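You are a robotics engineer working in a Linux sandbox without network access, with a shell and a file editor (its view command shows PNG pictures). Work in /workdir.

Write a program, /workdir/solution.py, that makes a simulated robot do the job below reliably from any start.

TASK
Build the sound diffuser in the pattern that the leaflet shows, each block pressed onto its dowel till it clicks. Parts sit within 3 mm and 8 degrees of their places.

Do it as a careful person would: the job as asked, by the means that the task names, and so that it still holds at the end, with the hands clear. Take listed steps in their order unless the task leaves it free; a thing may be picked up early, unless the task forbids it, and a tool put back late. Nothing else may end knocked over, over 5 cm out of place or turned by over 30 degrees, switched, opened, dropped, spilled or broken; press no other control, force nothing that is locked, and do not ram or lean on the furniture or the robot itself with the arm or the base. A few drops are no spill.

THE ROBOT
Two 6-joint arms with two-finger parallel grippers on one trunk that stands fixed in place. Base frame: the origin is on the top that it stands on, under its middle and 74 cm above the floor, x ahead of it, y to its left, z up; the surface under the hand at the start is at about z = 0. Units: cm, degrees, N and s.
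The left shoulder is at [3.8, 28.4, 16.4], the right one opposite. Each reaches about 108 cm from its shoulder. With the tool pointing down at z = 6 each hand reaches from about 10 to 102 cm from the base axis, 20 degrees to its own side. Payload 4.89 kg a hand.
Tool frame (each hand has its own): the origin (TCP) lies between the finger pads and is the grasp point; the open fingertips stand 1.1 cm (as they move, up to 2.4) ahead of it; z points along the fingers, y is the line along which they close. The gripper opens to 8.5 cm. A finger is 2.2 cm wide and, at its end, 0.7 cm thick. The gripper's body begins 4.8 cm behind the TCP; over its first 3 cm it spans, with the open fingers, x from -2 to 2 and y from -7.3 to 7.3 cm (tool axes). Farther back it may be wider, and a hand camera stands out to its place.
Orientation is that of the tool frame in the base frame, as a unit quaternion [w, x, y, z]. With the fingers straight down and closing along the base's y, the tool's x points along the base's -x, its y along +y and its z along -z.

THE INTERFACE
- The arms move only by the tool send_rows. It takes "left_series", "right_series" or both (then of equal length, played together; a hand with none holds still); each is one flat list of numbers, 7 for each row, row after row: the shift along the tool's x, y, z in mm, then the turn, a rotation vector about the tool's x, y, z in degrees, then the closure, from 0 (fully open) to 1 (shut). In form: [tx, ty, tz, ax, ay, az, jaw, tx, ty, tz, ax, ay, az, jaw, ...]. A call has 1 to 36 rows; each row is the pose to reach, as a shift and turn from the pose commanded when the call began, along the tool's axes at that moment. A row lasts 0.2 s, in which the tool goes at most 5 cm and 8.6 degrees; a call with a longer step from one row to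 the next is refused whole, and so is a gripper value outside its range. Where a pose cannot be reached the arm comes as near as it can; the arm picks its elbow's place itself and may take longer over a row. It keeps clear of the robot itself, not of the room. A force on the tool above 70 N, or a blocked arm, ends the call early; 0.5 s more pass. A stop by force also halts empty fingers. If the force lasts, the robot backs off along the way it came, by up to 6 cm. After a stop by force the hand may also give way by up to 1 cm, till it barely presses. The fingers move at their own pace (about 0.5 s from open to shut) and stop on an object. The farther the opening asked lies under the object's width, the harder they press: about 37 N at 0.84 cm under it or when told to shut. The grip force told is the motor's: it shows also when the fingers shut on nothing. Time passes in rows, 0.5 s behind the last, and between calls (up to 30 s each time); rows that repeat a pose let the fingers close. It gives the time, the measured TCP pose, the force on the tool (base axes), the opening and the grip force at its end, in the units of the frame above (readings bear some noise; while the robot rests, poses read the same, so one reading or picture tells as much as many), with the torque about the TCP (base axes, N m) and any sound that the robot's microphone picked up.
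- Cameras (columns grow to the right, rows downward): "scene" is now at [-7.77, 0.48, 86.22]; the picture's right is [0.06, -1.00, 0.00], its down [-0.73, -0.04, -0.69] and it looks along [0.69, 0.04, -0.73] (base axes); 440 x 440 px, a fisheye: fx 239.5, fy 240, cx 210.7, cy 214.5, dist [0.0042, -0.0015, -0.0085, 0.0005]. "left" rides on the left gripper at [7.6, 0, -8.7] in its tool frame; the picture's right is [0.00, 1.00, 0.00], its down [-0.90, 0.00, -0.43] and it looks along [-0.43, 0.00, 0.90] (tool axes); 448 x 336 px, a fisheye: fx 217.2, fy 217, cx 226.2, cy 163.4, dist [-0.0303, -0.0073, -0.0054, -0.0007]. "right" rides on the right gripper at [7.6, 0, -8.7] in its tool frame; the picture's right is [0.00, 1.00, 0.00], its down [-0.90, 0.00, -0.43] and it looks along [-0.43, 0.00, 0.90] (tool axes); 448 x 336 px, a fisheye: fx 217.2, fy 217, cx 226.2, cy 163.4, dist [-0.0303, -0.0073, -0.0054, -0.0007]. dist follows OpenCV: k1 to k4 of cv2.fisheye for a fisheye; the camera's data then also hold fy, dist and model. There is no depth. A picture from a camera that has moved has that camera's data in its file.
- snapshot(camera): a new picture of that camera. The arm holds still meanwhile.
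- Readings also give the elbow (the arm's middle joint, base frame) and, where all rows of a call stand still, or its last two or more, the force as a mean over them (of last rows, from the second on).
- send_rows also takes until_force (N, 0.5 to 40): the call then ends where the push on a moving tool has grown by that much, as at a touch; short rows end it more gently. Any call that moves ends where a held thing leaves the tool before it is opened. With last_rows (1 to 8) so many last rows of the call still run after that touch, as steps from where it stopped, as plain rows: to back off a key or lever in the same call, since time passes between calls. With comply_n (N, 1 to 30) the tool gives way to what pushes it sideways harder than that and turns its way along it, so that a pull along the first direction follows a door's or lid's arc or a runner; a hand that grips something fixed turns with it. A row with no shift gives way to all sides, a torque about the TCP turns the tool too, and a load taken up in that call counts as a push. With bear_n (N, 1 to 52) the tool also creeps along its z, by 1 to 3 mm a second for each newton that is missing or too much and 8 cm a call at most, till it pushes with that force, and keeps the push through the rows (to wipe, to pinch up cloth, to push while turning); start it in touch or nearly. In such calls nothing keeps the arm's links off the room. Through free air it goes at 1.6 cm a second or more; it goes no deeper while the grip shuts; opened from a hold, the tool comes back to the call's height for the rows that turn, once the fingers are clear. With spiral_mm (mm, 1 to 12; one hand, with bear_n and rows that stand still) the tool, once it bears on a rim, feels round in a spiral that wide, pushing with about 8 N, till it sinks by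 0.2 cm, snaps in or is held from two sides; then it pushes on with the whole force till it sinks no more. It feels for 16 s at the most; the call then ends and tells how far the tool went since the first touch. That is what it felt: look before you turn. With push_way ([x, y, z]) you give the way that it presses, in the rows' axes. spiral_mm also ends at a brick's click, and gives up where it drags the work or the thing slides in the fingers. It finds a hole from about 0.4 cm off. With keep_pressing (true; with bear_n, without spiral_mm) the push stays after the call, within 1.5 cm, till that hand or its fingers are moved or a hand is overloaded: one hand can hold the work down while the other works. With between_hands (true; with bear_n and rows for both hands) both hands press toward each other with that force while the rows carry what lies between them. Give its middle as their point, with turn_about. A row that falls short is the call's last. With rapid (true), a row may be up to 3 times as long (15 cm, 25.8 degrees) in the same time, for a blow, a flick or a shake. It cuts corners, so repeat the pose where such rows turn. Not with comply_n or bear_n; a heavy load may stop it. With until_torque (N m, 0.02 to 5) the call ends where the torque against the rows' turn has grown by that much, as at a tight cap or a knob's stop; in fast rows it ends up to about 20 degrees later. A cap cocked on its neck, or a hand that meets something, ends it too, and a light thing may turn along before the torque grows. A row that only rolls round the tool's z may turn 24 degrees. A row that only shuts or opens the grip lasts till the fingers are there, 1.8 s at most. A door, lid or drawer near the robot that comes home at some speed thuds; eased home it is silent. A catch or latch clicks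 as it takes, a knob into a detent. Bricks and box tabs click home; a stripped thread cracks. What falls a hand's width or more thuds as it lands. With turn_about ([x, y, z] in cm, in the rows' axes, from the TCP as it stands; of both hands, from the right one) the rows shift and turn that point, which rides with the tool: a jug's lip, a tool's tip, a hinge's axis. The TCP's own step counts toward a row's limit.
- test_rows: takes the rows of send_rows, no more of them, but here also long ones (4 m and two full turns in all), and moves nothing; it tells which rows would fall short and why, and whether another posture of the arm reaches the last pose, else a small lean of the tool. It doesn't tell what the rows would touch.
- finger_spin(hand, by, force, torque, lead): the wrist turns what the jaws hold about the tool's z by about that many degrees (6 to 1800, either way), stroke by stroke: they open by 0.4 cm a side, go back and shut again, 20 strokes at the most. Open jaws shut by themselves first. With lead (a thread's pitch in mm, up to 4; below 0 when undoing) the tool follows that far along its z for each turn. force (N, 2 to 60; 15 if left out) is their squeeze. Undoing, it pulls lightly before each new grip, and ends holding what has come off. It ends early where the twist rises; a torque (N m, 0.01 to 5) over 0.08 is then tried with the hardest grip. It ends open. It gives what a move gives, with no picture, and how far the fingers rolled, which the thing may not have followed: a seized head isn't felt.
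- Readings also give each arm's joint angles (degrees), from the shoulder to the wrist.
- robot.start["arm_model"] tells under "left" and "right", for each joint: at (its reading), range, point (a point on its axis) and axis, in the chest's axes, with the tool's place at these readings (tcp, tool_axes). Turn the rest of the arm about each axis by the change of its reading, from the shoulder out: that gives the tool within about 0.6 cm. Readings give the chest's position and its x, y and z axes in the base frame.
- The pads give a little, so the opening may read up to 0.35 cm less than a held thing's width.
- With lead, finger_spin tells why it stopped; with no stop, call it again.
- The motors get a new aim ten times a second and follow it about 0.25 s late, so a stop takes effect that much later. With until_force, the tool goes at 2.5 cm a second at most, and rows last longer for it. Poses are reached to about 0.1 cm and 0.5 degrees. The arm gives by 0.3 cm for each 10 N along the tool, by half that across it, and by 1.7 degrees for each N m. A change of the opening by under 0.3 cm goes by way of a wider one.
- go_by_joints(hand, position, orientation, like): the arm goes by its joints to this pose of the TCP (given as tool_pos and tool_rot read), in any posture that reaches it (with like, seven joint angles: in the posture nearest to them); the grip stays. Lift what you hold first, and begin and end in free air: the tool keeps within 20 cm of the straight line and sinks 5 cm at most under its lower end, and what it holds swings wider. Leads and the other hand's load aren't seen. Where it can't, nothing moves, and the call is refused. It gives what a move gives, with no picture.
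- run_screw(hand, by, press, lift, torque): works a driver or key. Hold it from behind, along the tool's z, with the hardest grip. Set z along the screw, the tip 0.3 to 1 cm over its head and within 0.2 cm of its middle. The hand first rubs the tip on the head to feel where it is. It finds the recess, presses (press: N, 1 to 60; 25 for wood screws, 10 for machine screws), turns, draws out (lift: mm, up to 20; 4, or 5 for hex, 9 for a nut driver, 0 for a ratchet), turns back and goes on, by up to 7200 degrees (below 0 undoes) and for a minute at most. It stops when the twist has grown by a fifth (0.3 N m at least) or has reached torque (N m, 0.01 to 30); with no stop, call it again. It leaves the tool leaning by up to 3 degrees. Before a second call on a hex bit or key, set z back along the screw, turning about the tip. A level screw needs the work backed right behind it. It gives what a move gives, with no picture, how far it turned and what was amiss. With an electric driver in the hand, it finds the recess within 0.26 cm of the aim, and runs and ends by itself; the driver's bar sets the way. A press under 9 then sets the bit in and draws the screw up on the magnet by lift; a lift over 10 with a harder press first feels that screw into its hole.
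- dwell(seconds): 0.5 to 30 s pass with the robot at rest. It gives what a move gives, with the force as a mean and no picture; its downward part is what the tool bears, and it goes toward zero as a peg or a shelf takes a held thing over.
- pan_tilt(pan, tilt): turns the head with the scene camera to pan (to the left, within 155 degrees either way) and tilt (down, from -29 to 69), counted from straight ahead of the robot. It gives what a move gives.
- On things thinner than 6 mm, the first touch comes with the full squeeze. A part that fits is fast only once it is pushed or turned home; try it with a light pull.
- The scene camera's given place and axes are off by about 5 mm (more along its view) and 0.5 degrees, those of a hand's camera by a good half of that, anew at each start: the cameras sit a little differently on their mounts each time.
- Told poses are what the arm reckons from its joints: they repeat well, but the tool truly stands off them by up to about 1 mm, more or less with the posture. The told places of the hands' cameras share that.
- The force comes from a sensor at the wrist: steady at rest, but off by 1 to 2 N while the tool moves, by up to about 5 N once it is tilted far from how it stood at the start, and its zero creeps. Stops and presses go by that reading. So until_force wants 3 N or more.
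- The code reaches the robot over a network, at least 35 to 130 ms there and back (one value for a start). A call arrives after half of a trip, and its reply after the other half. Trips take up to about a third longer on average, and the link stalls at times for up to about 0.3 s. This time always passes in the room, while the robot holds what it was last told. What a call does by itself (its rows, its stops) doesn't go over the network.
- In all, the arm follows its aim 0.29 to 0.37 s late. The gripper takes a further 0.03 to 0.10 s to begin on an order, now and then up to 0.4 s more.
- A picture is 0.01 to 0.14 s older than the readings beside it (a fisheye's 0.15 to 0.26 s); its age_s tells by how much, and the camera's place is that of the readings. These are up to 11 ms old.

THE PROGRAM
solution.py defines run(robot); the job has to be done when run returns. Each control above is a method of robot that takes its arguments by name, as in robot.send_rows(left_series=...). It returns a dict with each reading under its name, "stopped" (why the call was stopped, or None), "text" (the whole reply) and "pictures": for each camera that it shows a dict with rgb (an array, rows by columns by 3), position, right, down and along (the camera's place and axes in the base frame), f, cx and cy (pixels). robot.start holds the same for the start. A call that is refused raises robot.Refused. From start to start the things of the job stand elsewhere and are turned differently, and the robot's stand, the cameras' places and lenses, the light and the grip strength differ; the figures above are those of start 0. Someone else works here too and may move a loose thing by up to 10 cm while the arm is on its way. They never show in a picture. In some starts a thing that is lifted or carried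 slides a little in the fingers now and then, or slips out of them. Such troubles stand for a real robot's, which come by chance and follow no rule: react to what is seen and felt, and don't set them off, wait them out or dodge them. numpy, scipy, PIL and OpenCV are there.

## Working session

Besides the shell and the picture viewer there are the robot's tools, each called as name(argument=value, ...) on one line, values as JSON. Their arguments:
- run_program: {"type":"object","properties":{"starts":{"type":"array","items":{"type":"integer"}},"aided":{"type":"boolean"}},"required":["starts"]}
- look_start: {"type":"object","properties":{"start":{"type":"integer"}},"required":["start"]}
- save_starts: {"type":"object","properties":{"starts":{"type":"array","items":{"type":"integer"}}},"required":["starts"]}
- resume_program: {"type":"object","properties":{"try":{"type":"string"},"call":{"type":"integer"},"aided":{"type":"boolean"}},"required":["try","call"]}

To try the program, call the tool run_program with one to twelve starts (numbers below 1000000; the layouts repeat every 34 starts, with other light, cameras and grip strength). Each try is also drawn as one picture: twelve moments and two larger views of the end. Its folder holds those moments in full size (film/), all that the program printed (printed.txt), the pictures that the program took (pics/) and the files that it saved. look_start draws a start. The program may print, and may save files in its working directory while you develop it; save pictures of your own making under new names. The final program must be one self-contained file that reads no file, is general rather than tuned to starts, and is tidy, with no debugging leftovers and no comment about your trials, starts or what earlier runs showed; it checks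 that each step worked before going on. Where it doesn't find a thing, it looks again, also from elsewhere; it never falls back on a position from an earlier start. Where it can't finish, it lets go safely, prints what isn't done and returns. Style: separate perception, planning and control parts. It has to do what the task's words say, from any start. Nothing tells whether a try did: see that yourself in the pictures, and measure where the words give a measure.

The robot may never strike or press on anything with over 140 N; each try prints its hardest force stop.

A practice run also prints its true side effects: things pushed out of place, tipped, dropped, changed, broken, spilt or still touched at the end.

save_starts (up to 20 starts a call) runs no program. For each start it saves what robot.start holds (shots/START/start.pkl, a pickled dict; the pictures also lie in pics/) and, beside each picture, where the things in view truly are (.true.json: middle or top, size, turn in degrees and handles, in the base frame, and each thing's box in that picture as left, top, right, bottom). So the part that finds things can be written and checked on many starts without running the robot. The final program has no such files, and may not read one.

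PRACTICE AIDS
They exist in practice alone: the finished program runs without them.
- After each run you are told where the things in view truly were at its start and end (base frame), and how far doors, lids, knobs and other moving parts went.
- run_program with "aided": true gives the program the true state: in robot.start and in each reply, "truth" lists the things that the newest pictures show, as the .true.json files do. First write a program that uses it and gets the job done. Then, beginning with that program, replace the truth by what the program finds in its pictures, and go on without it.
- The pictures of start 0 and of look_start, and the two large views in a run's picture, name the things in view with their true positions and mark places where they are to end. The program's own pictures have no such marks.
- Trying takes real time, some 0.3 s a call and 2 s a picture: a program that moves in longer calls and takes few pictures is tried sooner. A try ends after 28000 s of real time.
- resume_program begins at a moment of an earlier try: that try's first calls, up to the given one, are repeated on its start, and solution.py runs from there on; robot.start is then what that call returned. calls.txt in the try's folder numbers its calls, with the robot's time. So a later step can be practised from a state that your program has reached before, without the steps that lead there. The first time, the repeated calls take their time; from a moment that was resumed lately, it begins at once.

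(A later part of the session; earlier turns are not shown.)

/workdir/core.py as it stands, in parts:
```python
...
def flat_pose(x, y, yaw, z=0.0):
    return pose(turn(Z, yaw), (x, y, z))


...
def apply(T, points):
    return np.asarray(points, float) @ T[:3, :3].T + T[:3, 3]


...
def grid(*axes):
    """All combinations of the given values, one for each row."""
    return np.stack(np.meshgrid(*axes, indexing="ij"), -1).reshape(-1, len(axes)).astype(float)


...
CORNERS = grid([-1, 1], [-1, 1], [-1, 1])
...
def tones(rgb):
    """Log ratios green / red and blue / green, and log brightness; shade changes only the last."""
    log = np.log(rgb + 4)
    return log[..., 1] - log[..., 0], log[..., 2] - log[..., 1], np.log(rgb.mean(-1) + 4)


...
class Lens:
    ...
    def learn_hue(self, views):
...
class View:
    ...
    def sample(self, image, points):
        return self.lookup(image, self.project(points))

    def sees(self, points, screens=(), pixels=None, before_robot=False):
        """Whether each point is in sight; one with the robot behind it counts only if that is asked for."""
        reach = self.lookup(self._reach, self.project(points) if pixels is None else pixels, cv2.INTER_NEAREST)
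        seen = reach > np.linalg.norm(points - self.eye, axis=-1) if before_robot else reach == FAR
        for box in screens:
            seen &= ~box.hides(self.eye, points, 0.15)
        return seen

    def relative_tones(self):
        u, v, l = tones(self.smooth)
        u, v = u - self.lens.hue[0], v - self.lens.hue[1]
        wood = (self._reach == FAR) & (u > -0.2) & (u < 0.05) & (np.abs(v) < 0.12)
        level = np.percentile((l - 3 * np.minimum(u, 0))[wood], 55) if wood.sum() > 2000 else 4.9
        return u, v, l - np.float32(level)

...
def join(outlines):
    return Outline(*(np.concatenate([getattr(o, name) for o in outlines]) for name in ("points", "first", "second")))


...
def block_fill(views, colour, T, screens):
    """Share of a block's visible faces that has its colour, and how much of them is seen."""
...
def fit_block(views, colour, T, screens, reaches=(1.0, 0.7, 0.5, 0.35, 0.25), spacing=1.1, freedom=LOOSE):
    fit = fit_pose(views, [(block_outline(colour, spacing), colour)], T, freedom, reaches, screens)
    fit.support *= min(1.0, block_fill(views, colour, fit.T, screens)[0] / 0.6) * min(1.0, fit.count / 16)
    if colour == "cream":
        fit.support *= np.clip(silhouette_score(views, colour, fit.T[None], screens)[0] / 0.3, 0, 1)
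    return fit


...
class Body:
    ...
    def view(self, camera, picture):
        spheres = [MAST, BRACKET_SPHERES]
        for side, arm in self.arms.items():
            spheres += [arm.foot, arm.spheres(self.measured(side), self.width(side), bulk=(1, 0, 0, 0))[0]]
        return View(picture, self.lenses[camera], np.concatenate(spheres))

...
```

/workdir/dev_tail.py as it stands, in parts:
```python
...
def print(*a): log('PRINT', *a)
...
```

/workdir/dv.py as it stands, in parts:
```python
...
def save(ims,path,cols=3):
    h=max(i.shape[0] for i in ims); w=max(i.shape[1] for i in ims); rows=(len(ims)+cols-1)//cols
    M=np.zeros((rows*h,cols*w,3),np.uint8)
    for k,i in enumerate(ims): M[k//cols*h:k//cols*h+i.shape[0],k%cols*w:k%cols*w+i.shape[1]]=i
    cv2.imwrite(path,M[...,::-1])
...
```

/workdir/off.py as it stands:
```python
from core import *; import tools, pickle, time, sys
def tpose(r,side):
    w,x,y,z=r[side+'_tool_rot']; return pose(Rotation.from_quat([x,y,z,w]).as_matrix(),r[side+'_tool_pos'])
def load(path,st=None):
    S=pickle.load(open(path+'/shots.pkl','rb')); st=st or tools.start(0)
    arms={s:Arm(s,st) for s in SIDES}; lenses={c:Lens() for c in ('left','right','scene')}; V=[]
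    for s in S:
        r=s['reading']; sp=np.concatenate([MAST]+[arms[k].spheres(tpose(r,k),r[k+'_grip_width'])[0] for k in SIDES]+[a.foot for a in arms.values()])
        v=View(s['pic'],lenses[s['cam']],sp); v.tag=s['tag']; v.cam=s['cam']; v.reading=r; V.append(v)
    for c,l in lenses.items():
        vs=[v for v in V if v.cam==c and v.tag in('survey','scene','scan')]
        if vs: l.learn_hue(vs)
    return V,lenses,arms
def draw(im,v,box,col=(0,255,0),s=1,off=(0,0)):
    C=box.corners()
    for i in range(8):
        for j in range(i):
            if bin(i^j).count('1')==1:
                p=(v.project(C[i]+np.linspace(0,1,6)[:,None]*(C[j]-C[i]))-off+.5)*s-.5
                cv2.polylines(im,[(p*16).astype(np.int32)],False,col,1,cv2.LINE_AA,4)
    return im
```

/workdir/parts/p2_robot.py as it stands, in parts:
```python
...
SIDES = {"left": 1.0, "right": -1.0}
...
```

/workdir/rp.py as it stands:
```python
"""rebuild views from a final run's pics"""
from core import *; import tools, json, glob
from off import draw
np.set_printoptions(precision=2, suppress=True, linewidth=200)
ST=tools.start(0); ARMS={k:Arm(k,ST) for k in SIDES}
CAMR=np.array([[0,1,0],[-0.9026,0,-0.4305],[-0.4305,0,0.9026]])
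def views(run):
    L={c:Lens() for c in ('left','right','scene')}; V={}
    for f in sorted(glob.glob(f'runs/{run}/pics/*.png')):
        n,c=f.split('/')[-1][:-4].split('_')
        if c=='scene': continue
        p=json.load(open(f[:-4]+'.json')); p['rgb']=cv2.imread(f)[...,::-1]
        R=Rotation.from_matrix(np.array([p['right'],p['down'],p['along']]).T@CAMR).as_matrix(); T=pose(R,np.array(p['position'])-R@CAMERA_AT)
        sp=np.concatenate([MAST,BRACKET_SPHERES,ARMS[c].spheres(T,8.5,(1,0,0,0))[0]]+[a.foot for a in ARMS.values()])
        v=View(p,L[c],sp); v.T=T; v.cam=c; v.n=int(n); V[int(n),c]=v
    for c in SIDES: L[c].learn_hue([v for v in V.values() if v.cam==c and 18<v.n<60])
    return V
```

run_program(starts=[666,670,674,675,677,681,682,687,689,742,743,750])

```text
start 666: the program ran to its end; ended at 781 s after 397 calls; force stops 0; side effects: none; picture: runs/049_start666/film.png
truly, at the start (base frame, cm): diffuser frame middle [34.8, -15.9, 1.6], turned -85.0 degrees; diffuser block middle [25.8, 28.4, 2.6], turned -100.0 degrees; diffuser block middle [17.7, -8.4, 1.5], turned -161.0 degrees; diffuser block middle [40.1, 20.4, 2.6], turned -50.0 degrees; diffuser block middle [53.2, -50.3, 2.8], turned 127.0 degrees; diffuser block middle [25.2, 1.2, 4.6], turned 141.0 degrees; diffuser block middle [15.2, -31.1, 4.0], turned -84.0 degrees; diffuser block middle [36.5, 34.6, 4.5], turned -154.0 degrees; diffuser block middle [27.8, -59.9, 3.3], turned -174.0 degrees; diffuser block middle [36.4, 2.4, 3.6], turned -25.0 degrees; diffuser block middle [36.5, -38.6, 6.4], turned 74.0 degrees; diffuser block middle [9.8, 8.3, 2.3], turned 54.0 degrees; diffuser block middle [40.8, -64.5, 2.3], turned -164.0 degrees; diffuser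 leaflet middle [61.5, -7.5, 13.3], turned -91.0 degrees; block board middle [33.5, -43.5, 0.6], turned -90.0 degrees; block board middle [33.5, 17.5, 0.6], turned -90.0 degrees
truly, at the end (base frame, cm): diffuser frame middle [34.6, -15.9, 1.6], turned -85.0 degrees; diffuser block middle [27.7, -9.4, 3.5], turned -85.0 degrees; diffuser block middle [32.8, -13.7, 3.5], turned -175.0 degrees; diffuser block middle [37.9, -17.9, 3.5], turned -85.0 degrees; diffuser block middle [33.7, -23.0, 4.8], turned 5.0 degrees; diffuser block middle [38.3, -22.6, 6.0], turned -175.0 degrees; diffuser block middle [33.2, -18.4, 6.0], turned -85.0 degrees; diffuser block middle [28.1, -14.1, 6.0], turned 95.0 degrees; diffuser block middle [28.6, -18.8, 4.8], turned -85.0 degrees; diffuser block middle [37.1, -8.6, 4.8], turned 5.0 degrees; diffuser block middle [29.0, -23.5, 7.3], turned 95.0 degrees; diffuser block middle [32.4, -9.0, 7.3], turned -85.0 degrees; diffuser block middle [37.5, -13.3, 7.3], turned -85.0 degrees
truly, parts that move: film viewer take-up reel turns from 0 (shut) to 360 (open) degrees: 0 at the start, 0 to 0 on the way, 0 at the end
Trying again: the cream block isn't where it was
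All twelve blocks have clicked home.

start 670: the program ran to its end; ended at 765 s after 375 calls; force stops 0; side effects: none; picture: runs/049_start670/film.png
truly, at the start (base frame, cm): diffuser frame middle [40.5, 3.7, 1.6], turned 103.0 degrees; diffuser block middle [30.8, 52.7, 2.3], turned 29.0 degrees; diffuser block middle [22.8, 6.3, 1.5], turned -180.0 degrees; diffuser block middle [38.7, 24.7, 2.6], turned -168.0 degrees; diffuser block middle [22.8, -18.0, 3.9], turned 96.0 degrees; diffuser block middle [19.0, 42.7, 4.0], turned 7.0 degrees; diffuser block middle [36.3, -14.2, 5.1], turned 18.0 degrees; diffuser block middle [44.0, 57.5, 2.3], turned -107.0 degrees; diffuser block middle [35.8, -25.9, 3.9], turned -118.0 degrees; diffuser block middle [51.9, 46.9, 3.9], turned 133.0 degrees; diffuser block middle [21.5, -1.3, 5.3], turned 139.0 degrees; diffuser block middle [28.6, 43.6, 6.4], turned 126.0 degrees; diffuser block middle [17.0, -35.0, 5.3], turned 99.0 degrees; diffuser leaflet middle [66.0, 2.9, 13.3], turned -91.0 degrees; block board middle [34.6, -26.8, 0.6], turned -85.0 degrees; patch lead middle [60.0, 85.8, 0.3]
truly, at the end (base frame, cm): diffuser frame middle [40.4, 3.7, 1.6], turned 103.0 degrees; diffuser block middle [36.9, 5.3, 3.5], turned -77.0 degrees; diffuser block middle [48.1, -1.8, 3.5], turned -167.0 degrees; diffuser block middle [42.5, 1.7, 3.5], turned 103.0 degrees; diffuser block middle [46.0, 7.4, 4.8], turned 103.0 degrees; diffuser block middle [41.4, 6.3, 6.0], turned -78.0 degrees; diffuser block middle [47.1, 2.8, 6.0], turned 13.0 degrees; diffuser block middle [35.8, 9.8, 6.0], turned 13.0 degrees; diffuser block middle [40.4, 10.9, 4.8], turned 13.0 degrees; diffuser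 block middle [39.0, -3.9, 4.8], turned 103.0 degrees; diffuser block middle [45.0, 11.9, 7.3], turned -167.0 degrees; diffuser block middle [37.9, 0.7, 7.3], turned 13.0 degrees; diffuser block middle [43.5, -2.9, 7.3], turned -167.0 degrees
truly, parts that move: film viewer take-up reel turns from 0 (shut) to 360 (open) degrees: 0 at the start, 0 to 0 on the way, 0 at the end
Trying again: the left hand didn't arrive: None
Trying again: the left hand didn't arrive: None
All twelve blocks have clicked home.

start 674: the program ran to its end; ended at 743 s after 362 calls; force stops 0; side effects: none; picture: runs/049_start674/film.png
truly, at the start (base frame, cm): diffuser frame middle [17.1, -0.2, 1.6], turned 0.0 degrees; diffuser block middle [43.5, 16.2, 2.1], turned -42.0 degrees; diffuser block middle [48.0, -5.7, 1.5], turned -88.0 degrees; diffuser block middle [39.8, 0.3, 1.5], turned -170.0 degrees; diffuser block middle [38.2, -9.3, 2.8], turned -102.0 degrees; diffuser block middle [59.2, 38.1, 2.3], turned 54.0 degrees; diffuser block middle [53.5, -40.3, 5.1], turned -115.0 degrees; diffuser block middle [19.2, 27.2, 4.4], turned 140.0 degrees; diffuser block middle [40.4, -20.1, 3.9], turned 105.0 degrees; diffuser block middle [25.5, 45.4, 3.9], turned -94.0 degrees; diffuser block middle [22.4, -28.9, 6.4], turned -56.0 degrees; diffuser block middle [46.5, 31.9, 6.4], turned 29.0 degrees; diffuser block middle [38.3, -37.0, 6.4], turned -162.0 degrees; diffuser leaflet middle [66.0, -6.9, 13.3], turned -87.0 degrees; block board middle [37.7, -28.5, 0.6], turned -87.0 degrees; block board middle [38.5, 32.5, 0.6], turned -90.0 degrees
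truly, at the end (base frame, cm): diffuser frame middle [17.1, -0.1, 1.6], turned 0.0 degrees; diffuser block middle [14.7, -1.7, 3.5], turned -90.0 degrees; diffuser block middle [19.4, 3.0, 3.5], turned 0.0 degrees; diffuser block middle [10.0, -6.4, 3.5], turned 90.0 degrees; diffuser block middle [19.4, -6.4, 4.8], turned -90.0 degrees; diffuser block middle [19.4, -1.7, 6.0], turned 0.0 degrees; diffuser block middle [24.1, 3.0, 6.0], turned -90.0 degrees; diffuser block middle [14.7, -6.4, 6.0], turned -180.0 degrees; diffuser block middle [10.0, 3.0, 4.8], turned -180.0 degrees; diffuser block middle [24.1, -1.7, 4.8], turned -90.0 degrees; diffuser block middle [14.7, 3.0, 7.3], turned 90.0 degrees; diffuser block middle [24.1, -6.4, 7.3], turned 0.0 degrees; diffuser block middle [10.0, -1.7, 7.3], turned 0.0 degrees
truly, parts that move: film viewer take-up reel turns from 0 (shut) to 360 (open) degrees: 0 at the start, 0 to 0 on the way, 0 at the end
Trying again: the orange block wasn't grasped
Trying again: the left hand didn't arrive: stopped in row 8 (left hand): the held thing left the tool; the commanded pose is now the measured one
The blue block has slipped out of the left hand.
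All twelve blocks have clicked home.

start 675: the program ran to its end; ended at 924 s after 471 calls; force stops 0; side effects: none; picture: runs/049_start675/film.png
truly, at the start (base frame, cm): diffuser frame middle [27.0, -3.0, 1.6], turned -90.0 degrees; diffuser block middle [16.8, 17.7, 2.6], turned -105.0 degrees; diffuser block middle [9.0, 2.4, 1.5], turned -158.0 degrees; diffuser block middle [26.6, 11.3, 2.1], turned 84.0 degrees; diffuser block middle [8.7, -21.4, 2.8], turned -34.0 degrees; diffuser block middle [18.0, 27.2, 5.1], turned 10.0 degrees; diffuser block middle [18.1, -37.0, 5.1], turned 180.0 degrees; diffuser block middle [33.7, 40.1, 5.1], turned -100.0 degrees; diffuser block middle [29.5, -36.7, 3.9], turned -45.0 degrees; diffuser block middle [21.0, 42.8, 3.6], turned 131.0 degrees; diffuser block middle [38.9, -13.8, 2.3], turned -18.0 degrees; diffuser block middle [42.0, 21.8, 6.4], turned -91.0 degrees; diffuser block middle [29.8, -45.1, 6.4], turned -132.0 degrees; diffuser leaflet middle [56.7, 8.8, 13.3], turned -89.0 degrees; block board middle [28.5, -33.5, 0.6], turned -90.0 degrees
truly, at the end (base frame, cm): diffuser frame middle [26.7, -3.2, 1.6], turned -90.0 degrees; diffuser block middle [29.8, -5.5, 3.5], turned 180.0 degrees; diffuser block middle [20.4, 3.9, 3.5], turned 90.0 degrees; diffuser block middle [25.1, -0.8, 3.5], turned 90.0 degrees; diffuser block middle [20.4, -5.5, 4.8], turned -90.0 degrees; diffuser block middle [29.8, -10.2, 6.0], turned -90.0 degrees; diffuser block middle [25.1, -5.5, 6.0], turned 180.0 degrees; diffuser block middle [20.4, -0.8, 6.0], turned -90.0 degrees; diffuser block middle [25.1, -10.2, 4.8], turned -90.0 degrees; diffuser block middle [29.8, 3.9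, 4.8], turned 90.0 degrees; diffuser block middle [20.4, -10.2, 7.3], turned 90.0 degrees; diffuser block middle [29.8, -0.8, 7.3], turned -90.0 degrees; diffuser block middle [25.1, 3.9, 7.3], turned -90.0 degrees
truly, parts that move: film viewer take-up reel turns from 0 (shut) to 360 (open) degrees: 0 at the start, 0 to 0 on the way, 0 at the end
Trying again: the frame wasn't where it had been
Trying again: the frame wasn't where it had been
All twelve blocks have clicked home.

start 677: the program ran to its end; ended at 604 s after 311 calls; force stops 0; side effects: none; picture: runs/049_start677/film.png
truly, at the start (base frame, cm): diffuser frame middle [39.3, 6.1, 1.6], turned 1.0 degrees; diffuser block middle [21.0, 14.4, 1.5], turned -68.0 degrees; diffuser block middle [32.5, -21.9, 2.6], turned -124.0 degrees; diffuser block middle [55.1, 39.4, 2.3], turned -91.0 degrees; diffuser block middle [36.5, -12.8, 3.9], turned 80.0 degrees; diffuser block middle [50.9, 20.4, 4.0], turned 99.0 degrees; diffuser block middle [20.0, 4.4, 4.0], turned -159.0 degrees; diffuser block middle [41.9, 29.1, 5.1], turned 91.0 degrees; diffuser block middle [57.0, -20.2, 3.2], turned 80.0 degrees; diffuser block middle [35.9, 21.3, 3.4], turned -125.0 degrees; diffuser block middle [37.7, -31.8, 6.4], turned -30.0 degrees; diffuser block middle [34.1, 41.6, 6.4], turned 170.0 degrees; diffuser block middle [27.1, -34.6, 6.4], turned 55.0 degrees; diffuser leaflet middle [66.8, 9.3, 13.3], turned -93.0 degrees; block board middle [38.5, -23.5, 0.6], turned -90.0 degrees; block board middle [38.5, 37.5, 0.6], turned -90.0 degrees
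truly, at the end (base frame, cm): diffuser frame middle [39.1, 6.0, 1.6], turned 1.0 degrees; diffuser block middle [36.8, 4.4, 3.5], turned -88.0 degrees; diffuser block middle [32.2, -0.4, 3.5], turned 1.0 degrees; diffuser block middle [41.4, 9.2, 3.5], turned -89.0 degrees; diffuser block middle [46.2, 4.6, 4.8], turned 1.0 degrees; diffuser block middle [36.9, -0.3, 6.0], turned 91.0 degrees; diffuser block middle [41.5, 4.5, 6.0], turned -179.0 degrees; diffuser block middle [46.1, 9.3, 6.0], turned -178.0 degrees; diffuser block middle [32.0, 9.0, 4.8], turned -179.0 degrees; diffuser block middle [41.6, -0.2, 4.8], turned -179.0 degrees; diffuser block middle [32.1, 4.3, 7.3], turned 91.0 degrees; diffuser block middle [36.7, 9.1, 7.3], turned -179.0 degrees; diffuser block middle [46.3, -0.1, 7.3], turned 1.0 degrees
truly, parts that move: film viewer take-up reel turns from 0 (shut) to 360 (open) degrees: 0 at the start, 0 to 0 on the way, 0 at the end
Trying again: the right hand didn't arrive: stopped in row 8 (right hand): the held thing left the tool; the commanded pose is now the measured one
The black block has slipped out of the right hand.
All twelve blocks have clicked home.

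start 681: the program ran to its end; ended at 1354 s after 741 calls; force stops 0; side effects: none; picture: runs/049_start681/film.png
truly, at the start (base frame, cm): diffuser frame middle [23.7, -7.4, 1.6], turned 41.0 degrees; diffuser block middle [32.6, 26.9, 2.6], turned 60.0 degrees; diffuser block middle [37.8, -35.2, 2.6], turned 1.0 degrees; diffuser block middle [26.9, 38.3, 2.1], turned -3.0 degrees; diffuser block middle [17.1, -47.3, 3.9], turned 153.0 degrees; diffuser block middle [40.1, 27.2, 5.1], turned 56.0 degrees; diffuser block middle [12.1, -30.4, 2.3], turned 59.0 degrees; diffuser block middle [26.6, 19.7, 5.1], turned -175.0 degrees; diffuser block middle [29.5, -27.0, 3.9], turned 31.0 degrees; diffuser block middle [45.4, 2.5, 2.3], turned 3.0 degrees; diffuser block middle [42.6, -27.2, 6.4], turned 131.0 degrees; diffuser block middle [19.5, 14.0, 6.4], turned -95.0 degrees; diffuser block middle [44.6, -39.7, 6.4], turned 125.0 degrees; diffuser leaflet middle [62.5, -10.6, 13.3], turned -91.0 degrees; block board middle [33.5, 22.5, 0.6], turned -90.0 degrees; block board middle [32.9, -38.8, 0.6], turned -92.0 degrees
truly, at the end (base frame, cm): diffuser frame middle [23.6, -7.4, 1.6], turned 41.0 degrees; diffuser block middle [22.3, -16.8, 3.5], turned 41.0 degrees; diffuser block middle [23.4, -3.5, 3.5], turned 130.0 degrees; diffuser block middle [22.9, -10.1, 3.5], turned -140.0 degrees; diffuser block middle [29.5, -10.6, 4.8], turned -49.0 degrees; diffuser block middle [40.1, 27.4, 5.1], turned 56.0 degrees; diffuser block middle [26.9, -0.4, 6.0], turned 131.0 degrees; diffuser block middle [26.6, 19.7, 5.1], turned -175.0 degrees; diffuser block middle [30.0, -4.0, 4.8], turned 40.0 degrees; diffuser block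 middle [16.2, -9.6, 4.8], turned -139.0 degrees; diffuser block middle [42.6, -27.2, 6.4], turned 131.0 degrees; diffuser block middle [19.5, 14.0, 6.4], turned -95.0 degrees; diffuser block middle [44.6, -39.7, 6.4], turned 125.0 degrees
truly, parts that move: film viewer take-up reel turns from 0 (shut) to 360 (open) degrees: 0 at the start, 0 to 0 on the way, 0 at the end
Trying again: the cream block wasn't grasped
Trying again: the orange block isn't where it was
Trying again: the orange block isn't where it was
Trying again: the blue block isn't where it was
Trying again: the blue block isn't where it was
Stopping: no blue block can be found or reached
Not done: the dowels at (row, column) [(0, 1), (1, 0), (1, 2), (2, 1), (2, 3)] have no block.

start 682: the program ran to its end; ended at 976 s after 457 calls; force stops 0; side effects: none; picture: runs/049_start682/film.png
truly, at the start (base frame, cm): diffuser frame middle [34.1, -6.8, 1.6], turned 0.0 degrees; diffuser block middle [47.6, 26.1, 2.6], turned -78.0 degrees; diffuser block middle [53.3, -44.5, 1.5], turned 17.0 degrees; diffuser block middle [41.9, 10.9, 2.6], turned -50.0 degrees; diffuser block middle [14.7, -56.4, 2.3], turned 48.0 degrees; diffuser block middle [32.0, 23.6, 5.1], turned 178.0 degrees; diffuser block middle [27.4, -26.1, 5.1], turned 5.0 degrees; diffuser block middle [28.1, 3.5, 3.5], turned 179.0 degrees; diffuser block middle [31.3, -49.5, 3.9], turned -90.0 degrees; diffuser block middle [16.8, 6.4, 3.3], turned -14.0 degrees; diffuser block middle [20.2, -37.1, 6.4], turned -175.0 degrees; diffuser block middle [42.5, 36.0, 6.4], turned -6.0 degrees; diffuser block middle [44.8, -51.9, 6.4], turned -121.0 degrees; diffuser leaflet middle [61.4, -9.9, 13.3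], turned -88.0 degrees; block board middle [33.5, -38.5, 0.6], turned -90.0 degrees; block board middle [33.5, 22.5, 0.6], turned -90.0 degrees
truly, at the end (base frame, cm): diffuser frame middle [34.1, -6.9, 1.6], turned 0.0 degrees; diffuser block middle [36.4, -3.8, 3.5], turned -90.0 degrees; diffuser block middle [27.0, -13.2, 3.5], turned 90.0 degrees; diffuser block middle [31.7, -8.5, 3.5], turned -90.0 degrees; diffuser block middle [27.0, -3.8, 4.8], turned 0.0 degrees; diffuser block middle [31.7, -13.2, 6.0], turned 90.0 degrees; diffuser block middle [41.1, -3.8, 6.0], turned -180.0 degrees; diffuser block middle [36.4, -8.5, 6.0], turned -180.0 degrees; diffuser block middle [36.4, -13.2, 4.8], turned 180.0 degrees; diffuser block middle [41.1, -8.5, 4.8], turned 0.0 degrees; diffuser block middle [31.7, -3.8, 7.3], turned 0.0 degrees; diffuser block middle [27.0, -8.5, 7.3], turned -180.0 degrees; diffuser block middle [41.1, -13.2, 7.3], turned -90.0 degrees
truly, parts that move: film viewer take-up reel turns from 0 (shut) to 360 (open) degrees: 0 at the start, 0 to 0 on the way, 0 at the end; gear table second top drawer slides from 0 (shut) to 400 (open) mm: 0 at the start, 0 to 0 on the way, 0 at the end
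Trying again: the left hand didn't arrive: None
Trying again: the orange block wasn't grasped
All twelve blocks have clicked home.

start 687: the program ran to its end; ended at 802 s after 400 calls; force stops 0; side effects: none; picture: runs/049_start687/film.png
truly, at the start (base frame, cm): diffuser frame middle [39.2, -3.8, 1.6], turned -89.0 degrees; diffuser block middle [31.6, 20.4, 2.6], turned -12.0 degrees; diffuser block middle [24.4, -38.6, 2.6], turned -175.0 degrees; diffuser block middle [45.1, 11.3, 2.0], turned -96.0 degrees; diffuser block middle [50.3, -46.7, 3.9], turned 115.0 degrees; diffuser block middle [23.5, 9.7, 2.8], turned 152.0 degrees; diffuser block middle [60.1, -27.4, 2.3], turned -72.0 degrees; diffuser block middle [35.7, 31.4, 5.1], turned 122.0 degrees; diffuser block middle [35.3, -45.2, 3.9], turned 51.0 degrees; diffuser block middle [45.9, 30.7, 3.9], turned 84.0 degrees; diffuser block middle [31.8, -16.2, 4.5], turned -89.0 degrees; diffuser block middle [54.5, 49.7, 2.3], turned -32.0 degrees; diffuser block middle [44.3, -27.5, 6.4], turned 157.0 degrees; diffuser leaflet middle [65.7, 2.1, 13.3], turned -92.0 degrees; block board middle [38.3, 27.7, 0.6], turned -91.0 degrees; block board middle [38.5, -33.5, 0.6], turned -90.0 degrees
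truly, at the end (base frame, cm): diffuser frame middle [39.1, -3.8, 1.6], turned -89.0 degrees; diffuser block middle [42.3, -6.1, 3.5], turned 1.0 degrees; diffuser block middle [37.5, -1.5, 3.5], turned -89.0 degrees; diffuser block middle [32.8, 3.2, 3.5], turned -179.0 degrees; diffuser block middle [42.2, 3.3, 4.8], turned 91.0 degrees; diffuser block middle [42.4, -10.8, 6.0], turned 91.0 degrees; diffuser block middle [37.6, -6.2, 6.0], turned -179.0 degrees; diffuser block middle [32.8, -1.5, 6.0], turned -179.0 degrees; diffuser block middle [32.9, -6.2, 4.8], turned -179.0 degrees; diffuser block middle [37.7, -10.9, 4.8], turned 1.0 degrees; diffuser block middle [42.2, -1.4, 7.3], turned 1.0 degrees; diffuser block middle [37.5, 3.2, 7.3], turned 1.0 degrees; diffuser block middle [33.0, -10.9, 7.3], turned -179.0 degrees
truly, parts that move: film viewer take-up reel turns from 0 (shut) to 360 (open) degrees: 0 at the start, 0 to 0 on the way, 0 at the end; gear table second top drawer slides from 0 (shut) to 400 (open) mm: 0 at the start, 0 to 0 on the way, 0 at the end
All twelve blocks have clicked home.

start 689: the program ran to its end; ended at 1006 s after 482 calls; force stops 0; side effects: none; picture: runs/049_start689/film.png
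truly, at the start (base frame, cm): diffuser frame middle [37.4, -2.5, 1.6], turned -92.0 degrees; diffuser block middle [42.7, 43.9, 2.1], turned 167.0 degrees; diffuser block middle [38.5, -18.6, 2.4], turned 30.0 degrees; diffuser block middle [19.4, 38.3, 2.1], turned -41.0 degrees; diffuser block middle [23.2, -37.3, 3.9], turned 74.0 degrees; diffuser block middle [32.8, 38.3, 5.1], turned 176.0 degrees; diffuser block middle [31.4, -53.5, 2.3], turned -67.0 degrees; diffuser block middle [21.8, -5.2, 4.0], turned 142.0 degrees; diffuser block middle [19.9, -24.3, 3.2], turned -70.0 degrees; diffuser block middle [28.5, 25.0, 3.9], turned 48.0 degrees; diffuser block middle [47.9, -42.2, 6.4], turned 147.0 degrees; diffuser block middle [44.0, 28.9, 6.4], turned 150.0 degrees; diffuser block middle [61.6, -29.6, 2.3], turned 1.0 degrees; diffuser leaflet middle [66.7, 7.7, 13.3], turned -92.0 degrees; block board middle [38.5, -33.5, 0.6], turned -90.0 degrees; block board middle [36.3, 29.0, 0.6], turned -100.0 degrees
truly, at the end (base frame, cm): diffuser frame middle [37.3, -2.5, 1.6], turned -92.0 degrees; diffuser block middle [31.3, 4.8, 3.5], turned 177.0 degrees; diffuser block middle [40.3, -5.0, 3.5], turned 88.0 degrees; diffuser block middle [35.8, -0.1, 3.5], turned -92.0 degrees; diffuser block middle [30.9, -4.6, 4.8], turned 88.0 degrees; diffuser block middle [31.1, 0.1, 6.0], turned 88.0 degrees; diffuser block middle [35.6, -4.8, 6.0], turned 178.0 degrees; diffuser block middle [40.1, -9.7, 6.0], turned -92.0 degrees; diffuser block middle [35.4, -9.5, 4.8], turned 178.0 degrees; diffuser block middle [40.7, 4.4, 4.8], turned 88.0 degrees; diffuser block middle [36.0, 4.6, 7.3], turned 178.0 degrees; diffuser block middle [40.5, -0.3, 7.3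], turned 88.0 degrees; diffuser block middle [30.7, -9.3, 7.3], turned 88.0 degrees
truly, parts that move: film viewer take-up reel turns from 0 (shut) to 360 (open) degrees: 0 at the start, 0 to 0 on the way, 0 at the end
Trying again: the right hand didn't arrive: stopped in row 16 (right hand): the held thing left the tool; the commanded pose is now the measured one
The blue block has slipped out of the right hand.
Trying again: the right hand didn't arrive: stopped in row 14 (right hand): the held thing left the tool; the commanded pose is now the measured one
The blue block has slipped out of the right hand.
Trying again: the right hand didn't arrive: stopped in row 7 (right hand): the held thing left the tool; the commanded pose is now the measured one
The blue block has slipped out of the right hand.
Trying again: the right hand didn't arrive: stopped in row 10 (right hand): the held thing left the tool; the commanded pose is now the measured one
The black block has slipped out of the right hand.
Trying again: the right hand didn't arrive: stopped in row 7 (right hand): the held thing left the tool; the commanded pose is now the measured one
The black block has slipped out of the right hand.
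All twelve blocks have clicked home.

start 742: the program ran to its end; ended at 630 s after 317 calls; force stops 0; side effects: none; picture: runs/049_start742/film.png
truly, at the start (base frame, cm): diffuser frame middle [17.1, -0.2, 1.6], turned 0.0 degrees; diffuser block middle [43.5, 16.3, 2.1], turned -42.0 degrees; diffuser block middle [48.0, -5.7, 1.5], turned -88.0 degrees; diffuser block middle [39.8, 0.3, 1.5], turned -170.0 degrees; diffuser block middle [38.2, -9.3, 2.8], turned -102.0 degrees; diffuser block middle [59.1, 38.1, 2.3], turned 54.0 degrees; diffuser block middle [53.5, -40.3, 5.1], turned -115.0 degrees; diffuser block middle [19.2, 27.2, 4.4], turned 140.0 degrees; diffuser block middle [40.4, -20.1, 3.9], turned 105.0 degrees; diffuser block middle [25.5, 45.4, 3.9], turned -94.0 degrees; diffuser block middle [22.4, -28.9, 6.4], turned -56.0 degrees; diffuser block middle [46.5, 31.9, 6.4], turned 29.0 degrees; diffuser block middle [38.4, -37.0, 6.4], turned -162.0 degrees; diffuser leaflet middle [66.0, -6.9, 13.3], turned -87.0 degrees; block board middle [37.7, -28.5, 0.6], turned -87.0 degrees; block board middle [38.5, 32.5, 0.6], turned -90.0 degrees
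truly, at the end (base frame, cm): diffuser frame middle [17.1, -0.3, 1.6], turned 0.0 degrees; diffuser block middle [14.7, -1.9, 3.5], turned -90.0 degrees; diffuser block middle [19.4, 2.8, 3.5], turned 0.0 degrees; diffuser block middle [10.0, -6.6, 3.5], turned 90.0 degrees; diffuser block middle [24.1, -1.9, 4.8], turned 180.0 degrees; diffuser block middle [19.4, -1.9, 6.0], turned 0.0 degrees; diffuser block middle [24.1, 2.8, 6.0], turned -90.0 degrees; diffuser block middle [14.7, -6.6, 6.0], turned -180.0 degrees; diffuser block middle [10.0, 2.8, 4.8], turned -90.0 degrees; diffuser block middle [19.4, -6.6, 4.8], turned -180.0 degrees; diffuser block middle [14.7, 2.8, 7.3], turned -90.0 degrees; diffuser block middle [24.1, -6.6, 7.3], turned 0.0 degrees; diffuser block middle [10.0, -1.9, 7.3], turned 0.0 degrees
truly, parts that move: film viewer take-up reel turns from 0 (shut) to 360 (open) degrees: 0 at the start, 0 to 0 on the way, 0 at the end
The block at (0, 3) has popped off its catch.
All twelve blocks have clicked home.

start 743: the program ran to its end; ended at 715 s after 358 calls; force stops 0; side effects: none; picture: runs/049_start743/film.png
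truly, at the start (base frame, cm): diffuser frame middle [27.0, -3.0, 1.6], turned -90.0 degrees; diffuser block middle [16.8, 17.7, 2.6], turned -105.0 degrees; diffuser block middle [9.0, 2.4, 1.5], turned -158.0 degrees; diffuser block middle [26.6, 11.3, 2.1], turned 84.0 degrees; diffuser block middle [8.7, -21.4, 2.8], turned -34.0 degrees; diffuser block middle [18.0, 27.2, 5.1], turned 10.0 degrees; diffuser block middle [18.1, -37.0, 5.1], turned 180.0 degrees; diffuser block middle [33.7, 40.1, 5.1], turned -100.0 degrees; diffuser block middle [29.5, -36.7, 3.9], turned -45.0 degrees; diffuser block middle [38.9, -13.8, 2.3], turned -18.0 degrees; diffuser block middle [42.0, 21.8, 6.4], turned -91.0 degrees; diffuser block middle [29.8, -45.1, 6.4], turned -132.0 degrees; diffuser leaflet middle [56.7, 8.8, 13.3], turned -89.0 degrees; duster middle [51.9, -89.1, 12.1], its own corners [[64.0, -75.5, 12.1], [39.1, -76.8, 12.1], [40.2, -102.0, 12.1], [65.1, -100.7, 12.1]], 100% lying open
truly, at the end (base frame, cm): diffuser frame middle [26.7, -3.0, 1.6], turned -90.0 degrees; diffuser block middle [25.2, -0.7, 3.5], turned -91.0 degrees; diffuser block middle [29.8, -5.4, 3.5], turned 0.0 degrees; diffuser block middle [20.5, 4.1, 3.5], turned 90.0 degrees; diffuser block middle [20.4, -5.3, 4.8], turned -90.0 degrees; diffuser block middle [29.8, -10.1, 6.0], turned -90.0 degrees; diffuser block middle [25.1, -5.4, 6.0], turned 180.0 degrees; diffuser block middle [20.5, -0.6, 6.0], turned 0.0 degrees; diffuser block middle [25.1, -10.1, 4.8], turned -90.0 degrees; diffuser block middle [29.9, 4.0, 4.8], turned -180.0 degrees; diffuser block middle [25.2, 4.0, 7.3], turned 0.0 degrees; diffuser block middle [29.9, -0.7, 7.3], turned -90.0 degrees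; diffuser block middle [20.4, -10.0, 7.3], turned -90.0 degrees
truly, parts that move: film viewer take-up reel turns from 0 (shut) to 360 (open) degrees: 0 at the start, 0 to 0 on the way, 0 at the end
Trying again: the frame wasn't where it had been
All twelve blocks have clicked home.

start 750: the program ran to its end; ended at 879 s after 426 calls; force stops 0; side effects: none; picture: runs/049_start750/film.png
truly, at the start (base frame, cm): diffuser frame middle [34.1, -6.8, 1.6], turned 0.0 degrees; diffuser block middle [47.6, 26.1, 2.6], turned -78.0 degrees; diffuser block middle [53.3, -44.5, 1.5], turned 17.0 degrees; diffuser block middle [41.9, 10.9, 2.6], turned -50.0 degrees; diffuser block middle [14.7, -56.4, 2.3], turned 48.0 degrees; diffuser block middle [32.0, 23.6, 5.1], turned 178.0 degrees; diffuser block middle [27.4, -26.1, 5.1], turned 5.0 degrees; diffuser block middle [28.1, 3.5, 3.5], turned 179.0 degrees; diffuser block middle [31.3, -49.5, 3.9], turned -90.0 degrees; diffuser block middle [16.8, 6.4, 3.3], turned -14.0 degrees; diffuser block middle [20.2, -37.1, 6.4], turned -175.0 degrees; diffuser block middle [42.5, 36.0, 6.4], turned -6.0 degrees; diffuser block middle [44.8, -51.9, 6.4], turned -121.0 degrees; diffuser leaflet middle [61.4, -9.9, 13.3], turned -88.0 degrees; block board middle [33.5, -38.5, 0.6], turned -90.0 degrees; block board middle [33.5, 22.5, 0.6], turned -90.0 degrees
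truly, at the end (base frame, cm): diffuser frame middle [33.9, -6.9, 1.6], turned 0.0 degrees; diffuser block middle [31.6, -8.5, 3.5], turned -90.0 degrees; diffuser block middle [26.8, -13.2, 3.5], turned 90.0 degrees; diffuser block middle [36.3, -3.8, 3.5], turned 0.0 degrees; diffuser block middle [36.2, -13.2, 4.8], turned 180.0 degrees; diffuser block middle [41.0, -3.8, 6.0], turned -90.0 degrees; diffuser block middle [31.5, -13.2, 6.0], turned 180.0 degrees; diffuser block middle [36.3, -8.5, 6.0], turned -180.0 degrees; diffuser block middle [26.9, -3.8, 4.8], turned 180.0 degrees; diffuser block middle [41.0, -8.5, 4.8], turned 0.0 degrees; diffuser block middle [26.9, -8.5, 7.3], turned 89.0 degrees; diffuser block middle [31.6, -3.8, 7.3], turned 0.0 degrees; diffuser block middle [40.9, -13.2, 7.3], turned -90.0 degrees
truly, parts that move: film viewer take-up reel turns from 0 (shut) to 360 (open) degrees: 0 at the start, 0 to 0 on the way, 0 at the end
Trying again: the orange block wasn't grasped
The block at (2, 3) has popped off its catch.
All twelve blocks have clicked home.
```

View /workdir/runs/049_start681/film.png

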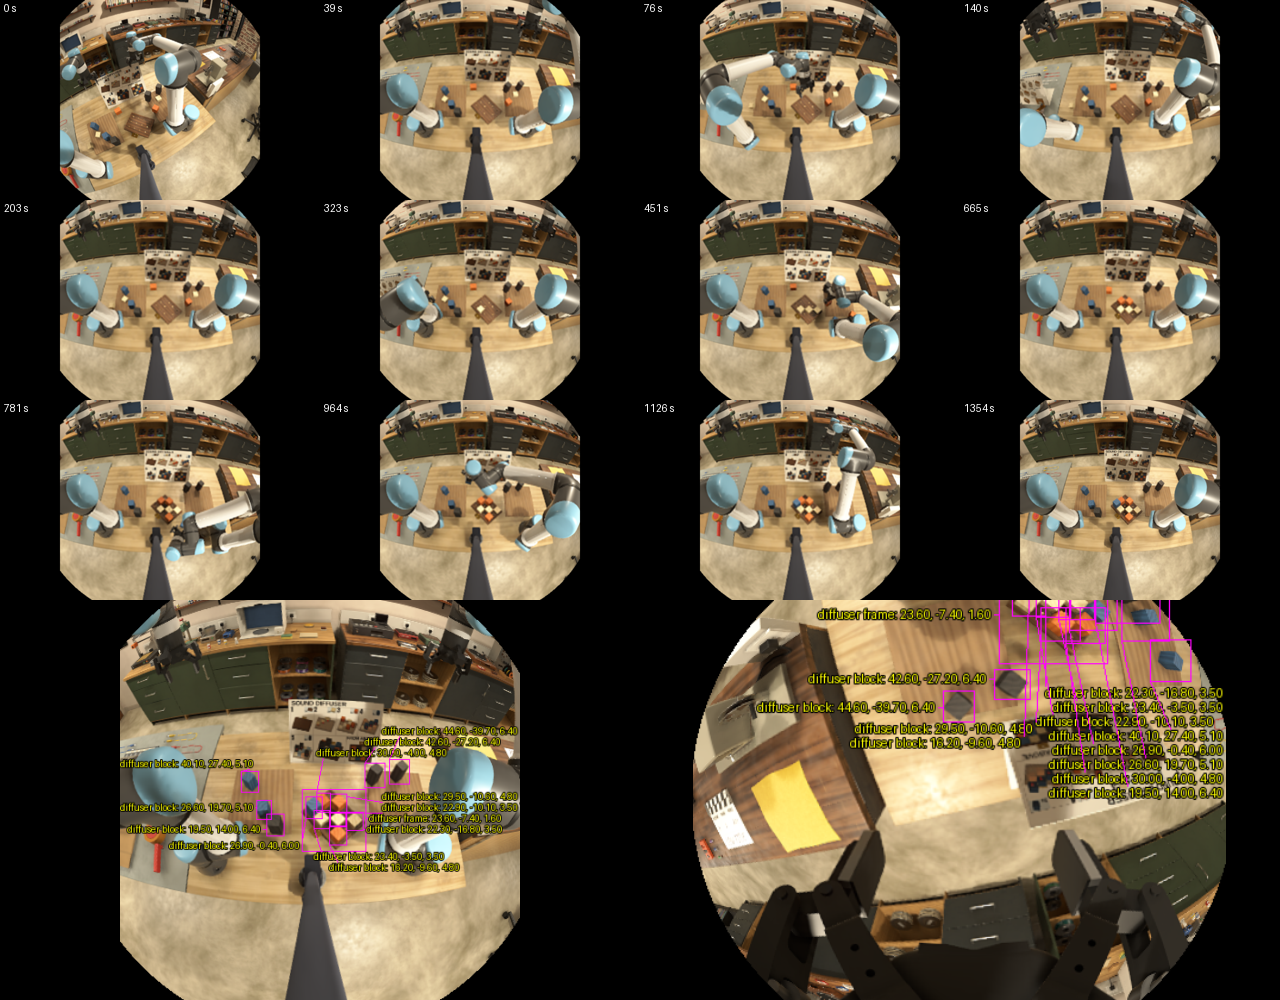

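```bash
cd /workdir
cat > t66.py <<'E'
from rp import *
V = views('049_start681')
print(len(V), [ (c, next(v for v in V.values() if v.cam==c).lens.hue) for c in SIDES])
B = [flat_pose(40.1,27.3,56,5.1), flat_pose(26.6,19.7,-175,5.1)]
for (n,c),v in V.items():
    row=[]
    for T in B:
        d=np.linalg.norm(v.eye-T[:3,3])
        if v.sees(T[:3,3]+1.5*CORNERS).mean()>0.5 and d<42:
            top=apply(T,grid([-1,0,1],[-1,0,1],[4]))
            t=[float(np.median(v.sample(a.astype(np.float32),top))) for a in v.relative_tones()]
            f=fit_block([v],'blue',T,[],(0.7,0.5,0.3))
            row.append(f"d{d:.0f} fill{block_fill([v],'blue',T,[])[0]:.2f} sup{f.support:.2f} uvl{np.round(t,2)}")
    if row and (n<120 or 380<n<480): print(n,c,' | '.join(row))
E
python3 t66.py | head -50
```

```text
249 [('left', (-0.0009202957153320312, -0.34043431282043457)), ('right', (-0.17990922927856445, -0.39269542694091797))]
0 left d42 fill0.08 sup0.14 uvl[ 0.14  0.45 -0.29]
27 left d41 fill0.08 sup0.14 uvl[ 0.13  0.44 -0.19]
29 left d39 fill0.09 sup0.11 uvl[ 0.13  0.44 -0.25]
36 left d41 fill0.12 sup0.23 uvl[ 0.15  0.45 -0.24]
69 left d36 fill0.15 sup0.21 uvl[ 0.09  0.41 -0.28]
101 left d25 fill0.08 sup0.14 uvl[ 0.13  0.44 -0.37] | d25 fill0.05 sup0.11 uvl[ 0.12  0.43 -0.25]
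105 left d25 fill0.05 sup0.07 uvl[ 0.09  0.42 -0.45] | d28 fill0.07 sup0.10 uvl[ 0.1   0.42 -0.41]
116 left d41 fill0.08 sup0.10 uvl[ 0.13  0.44 -0.21]
381 left d37 fill0.10 sup0.17 uvl[ 0.13  0.44 -0.39]
383 left d36 fill0.15 sup0.25 uvl[ 0.1   0.43 -0.38] | d30 fill0.12 sup0.21 uvl[ 0.15  0.45 -0.48]
385 left d40 fill0.13 sup0.21 uvl[ 0.14  0.44 -0.41]
392 right d37 fill0.71 sup0.77 uvl[ 0.33  0.48 -0.25]
401 right d36 fill0.97 sup1.00 uvl[ 0.43  0.53 -0.33]
406 left d27 fill0.22 sup0.35 uvl[ 0.08  0.4  -0.32]
408 left d29 fill0.06 sup0.09 uvl[ 0.01  0.35 -0.29]
410 left d28 fill0.11 sup0.19 uvl[ 0.15  0.45 -0.39]
412 left d27 fill0.21 sup0.34 uvl[ 0.07  0.4  -0.3 ]
418 left d29 fill0.15 sup0.25 uvl[ 0.1   0.42 -0.33] | d25 fill0.08 sup0.14 uvl[ 0.13  0.44 -0.47]
466 right d36 fill0.70 sup0.16 uvl[ 0.3   0.39 -1.5 ]
477 left d25 fill0.06 sup0.12 uvl[ 0.14  0.44 -0.54]
479 left d40 fill0.09 sup0.15 uvl[ 0.13  0.44 -0.3 ] | d39 fill0.13 sup0.21 uvl[ 0.16  0.46 -0.3 ]
```

```bash
cd /workdir; cat > t67.py <<'E'
from rp import *
from PIL import Image
V = views('049_start681')
print([int(f.split('/')[-1][:3]) for f in sorted(glob.glob('runs/049_start681/pics/*_scene.png'))])
k = int(sorted(glob.glob('runs/049_start681/pics/*_scene.png'))[1].split('/')[-1][:3])
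vs=[v for v in V.values() if v.n>k][:16]
print([(v.n,v.cam,np.round(v.eye)) for v in vs])
spots = grid(np.arange(8, 70, 1.5), np.arange(-50, 50, 1.5), [0])
for c in SIDES:
    g=[v for v in vs if v.cam==c]
    u,v_,l = tones(np.concatenate([view.sample(view.smooth, spots)[view.sees(spots)] for view in g]))
    print(c, len(u), np.histogram(u, np.arange(-0.4,0.16,0.02))[0], np.median(u), np.median(v_))
    g[0].lens.learn_hue(g); print(g[0].lens.hue)
o=Image.new('RGB',(448*4,336*2))
g=[v for v in vs if v.cam=='left'][:7]+[V[101,'left']]
for i,v in enumerate(g): o.paste(Image.fromarray(v.rgb.astype(np.uint8)),(448*(i%4),336*(i//4)))
o.save('v/l681.png')
E
python3 t67.py
```

```text
[0, 17]
[(20, 'left', array([58., 54., 44.])), (22, 'left', array([40., 54., 44.])), (24, 'left', array([22., 54., 44.])), (27, 'left', array([22., 31., 44.])), (29, 'left', array([40., 31., 44.])), (31, 'left', array([58., 31., 44.])), (34, 'left', array([44.,  9., 44.])), (36, 'left', array([22.,  9., 44.])), (40, 'right', array([ 58., -54.,  44.])), (43, 'right', array([ 40., -54.,  44.])), (45, 'right', array([ 37., -54.,  41.])), (47, 'right', array([ 22., -31.,  44.])), (50, 'right', array([ 40., -31.,  44.])), (52, 'right', array([ 58., -31.,  44.])), (54, 'right', array([44., -9., 44.])), (57, 'right', array([22., -9., 44.]))]
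left 11646 [  71  160  311  257  255  323  311  286  273  303  349  427  506  513  430  397  425  497  548 2926 1498   14   10   23   37   58   59   46] -0.06315565 -0.37438822
(-0.0009202957153320312, -0.34043431282043457)
right 10893 [  96  178  302  230  288  541  754 1119  582  855 1336 1182  903  519  328  362  273  144   94   49   11   13   12   15    6   10   17   13] -0.19969463 -0.40229464
(-0.17990922927856445, -0.39269542694091797)
```

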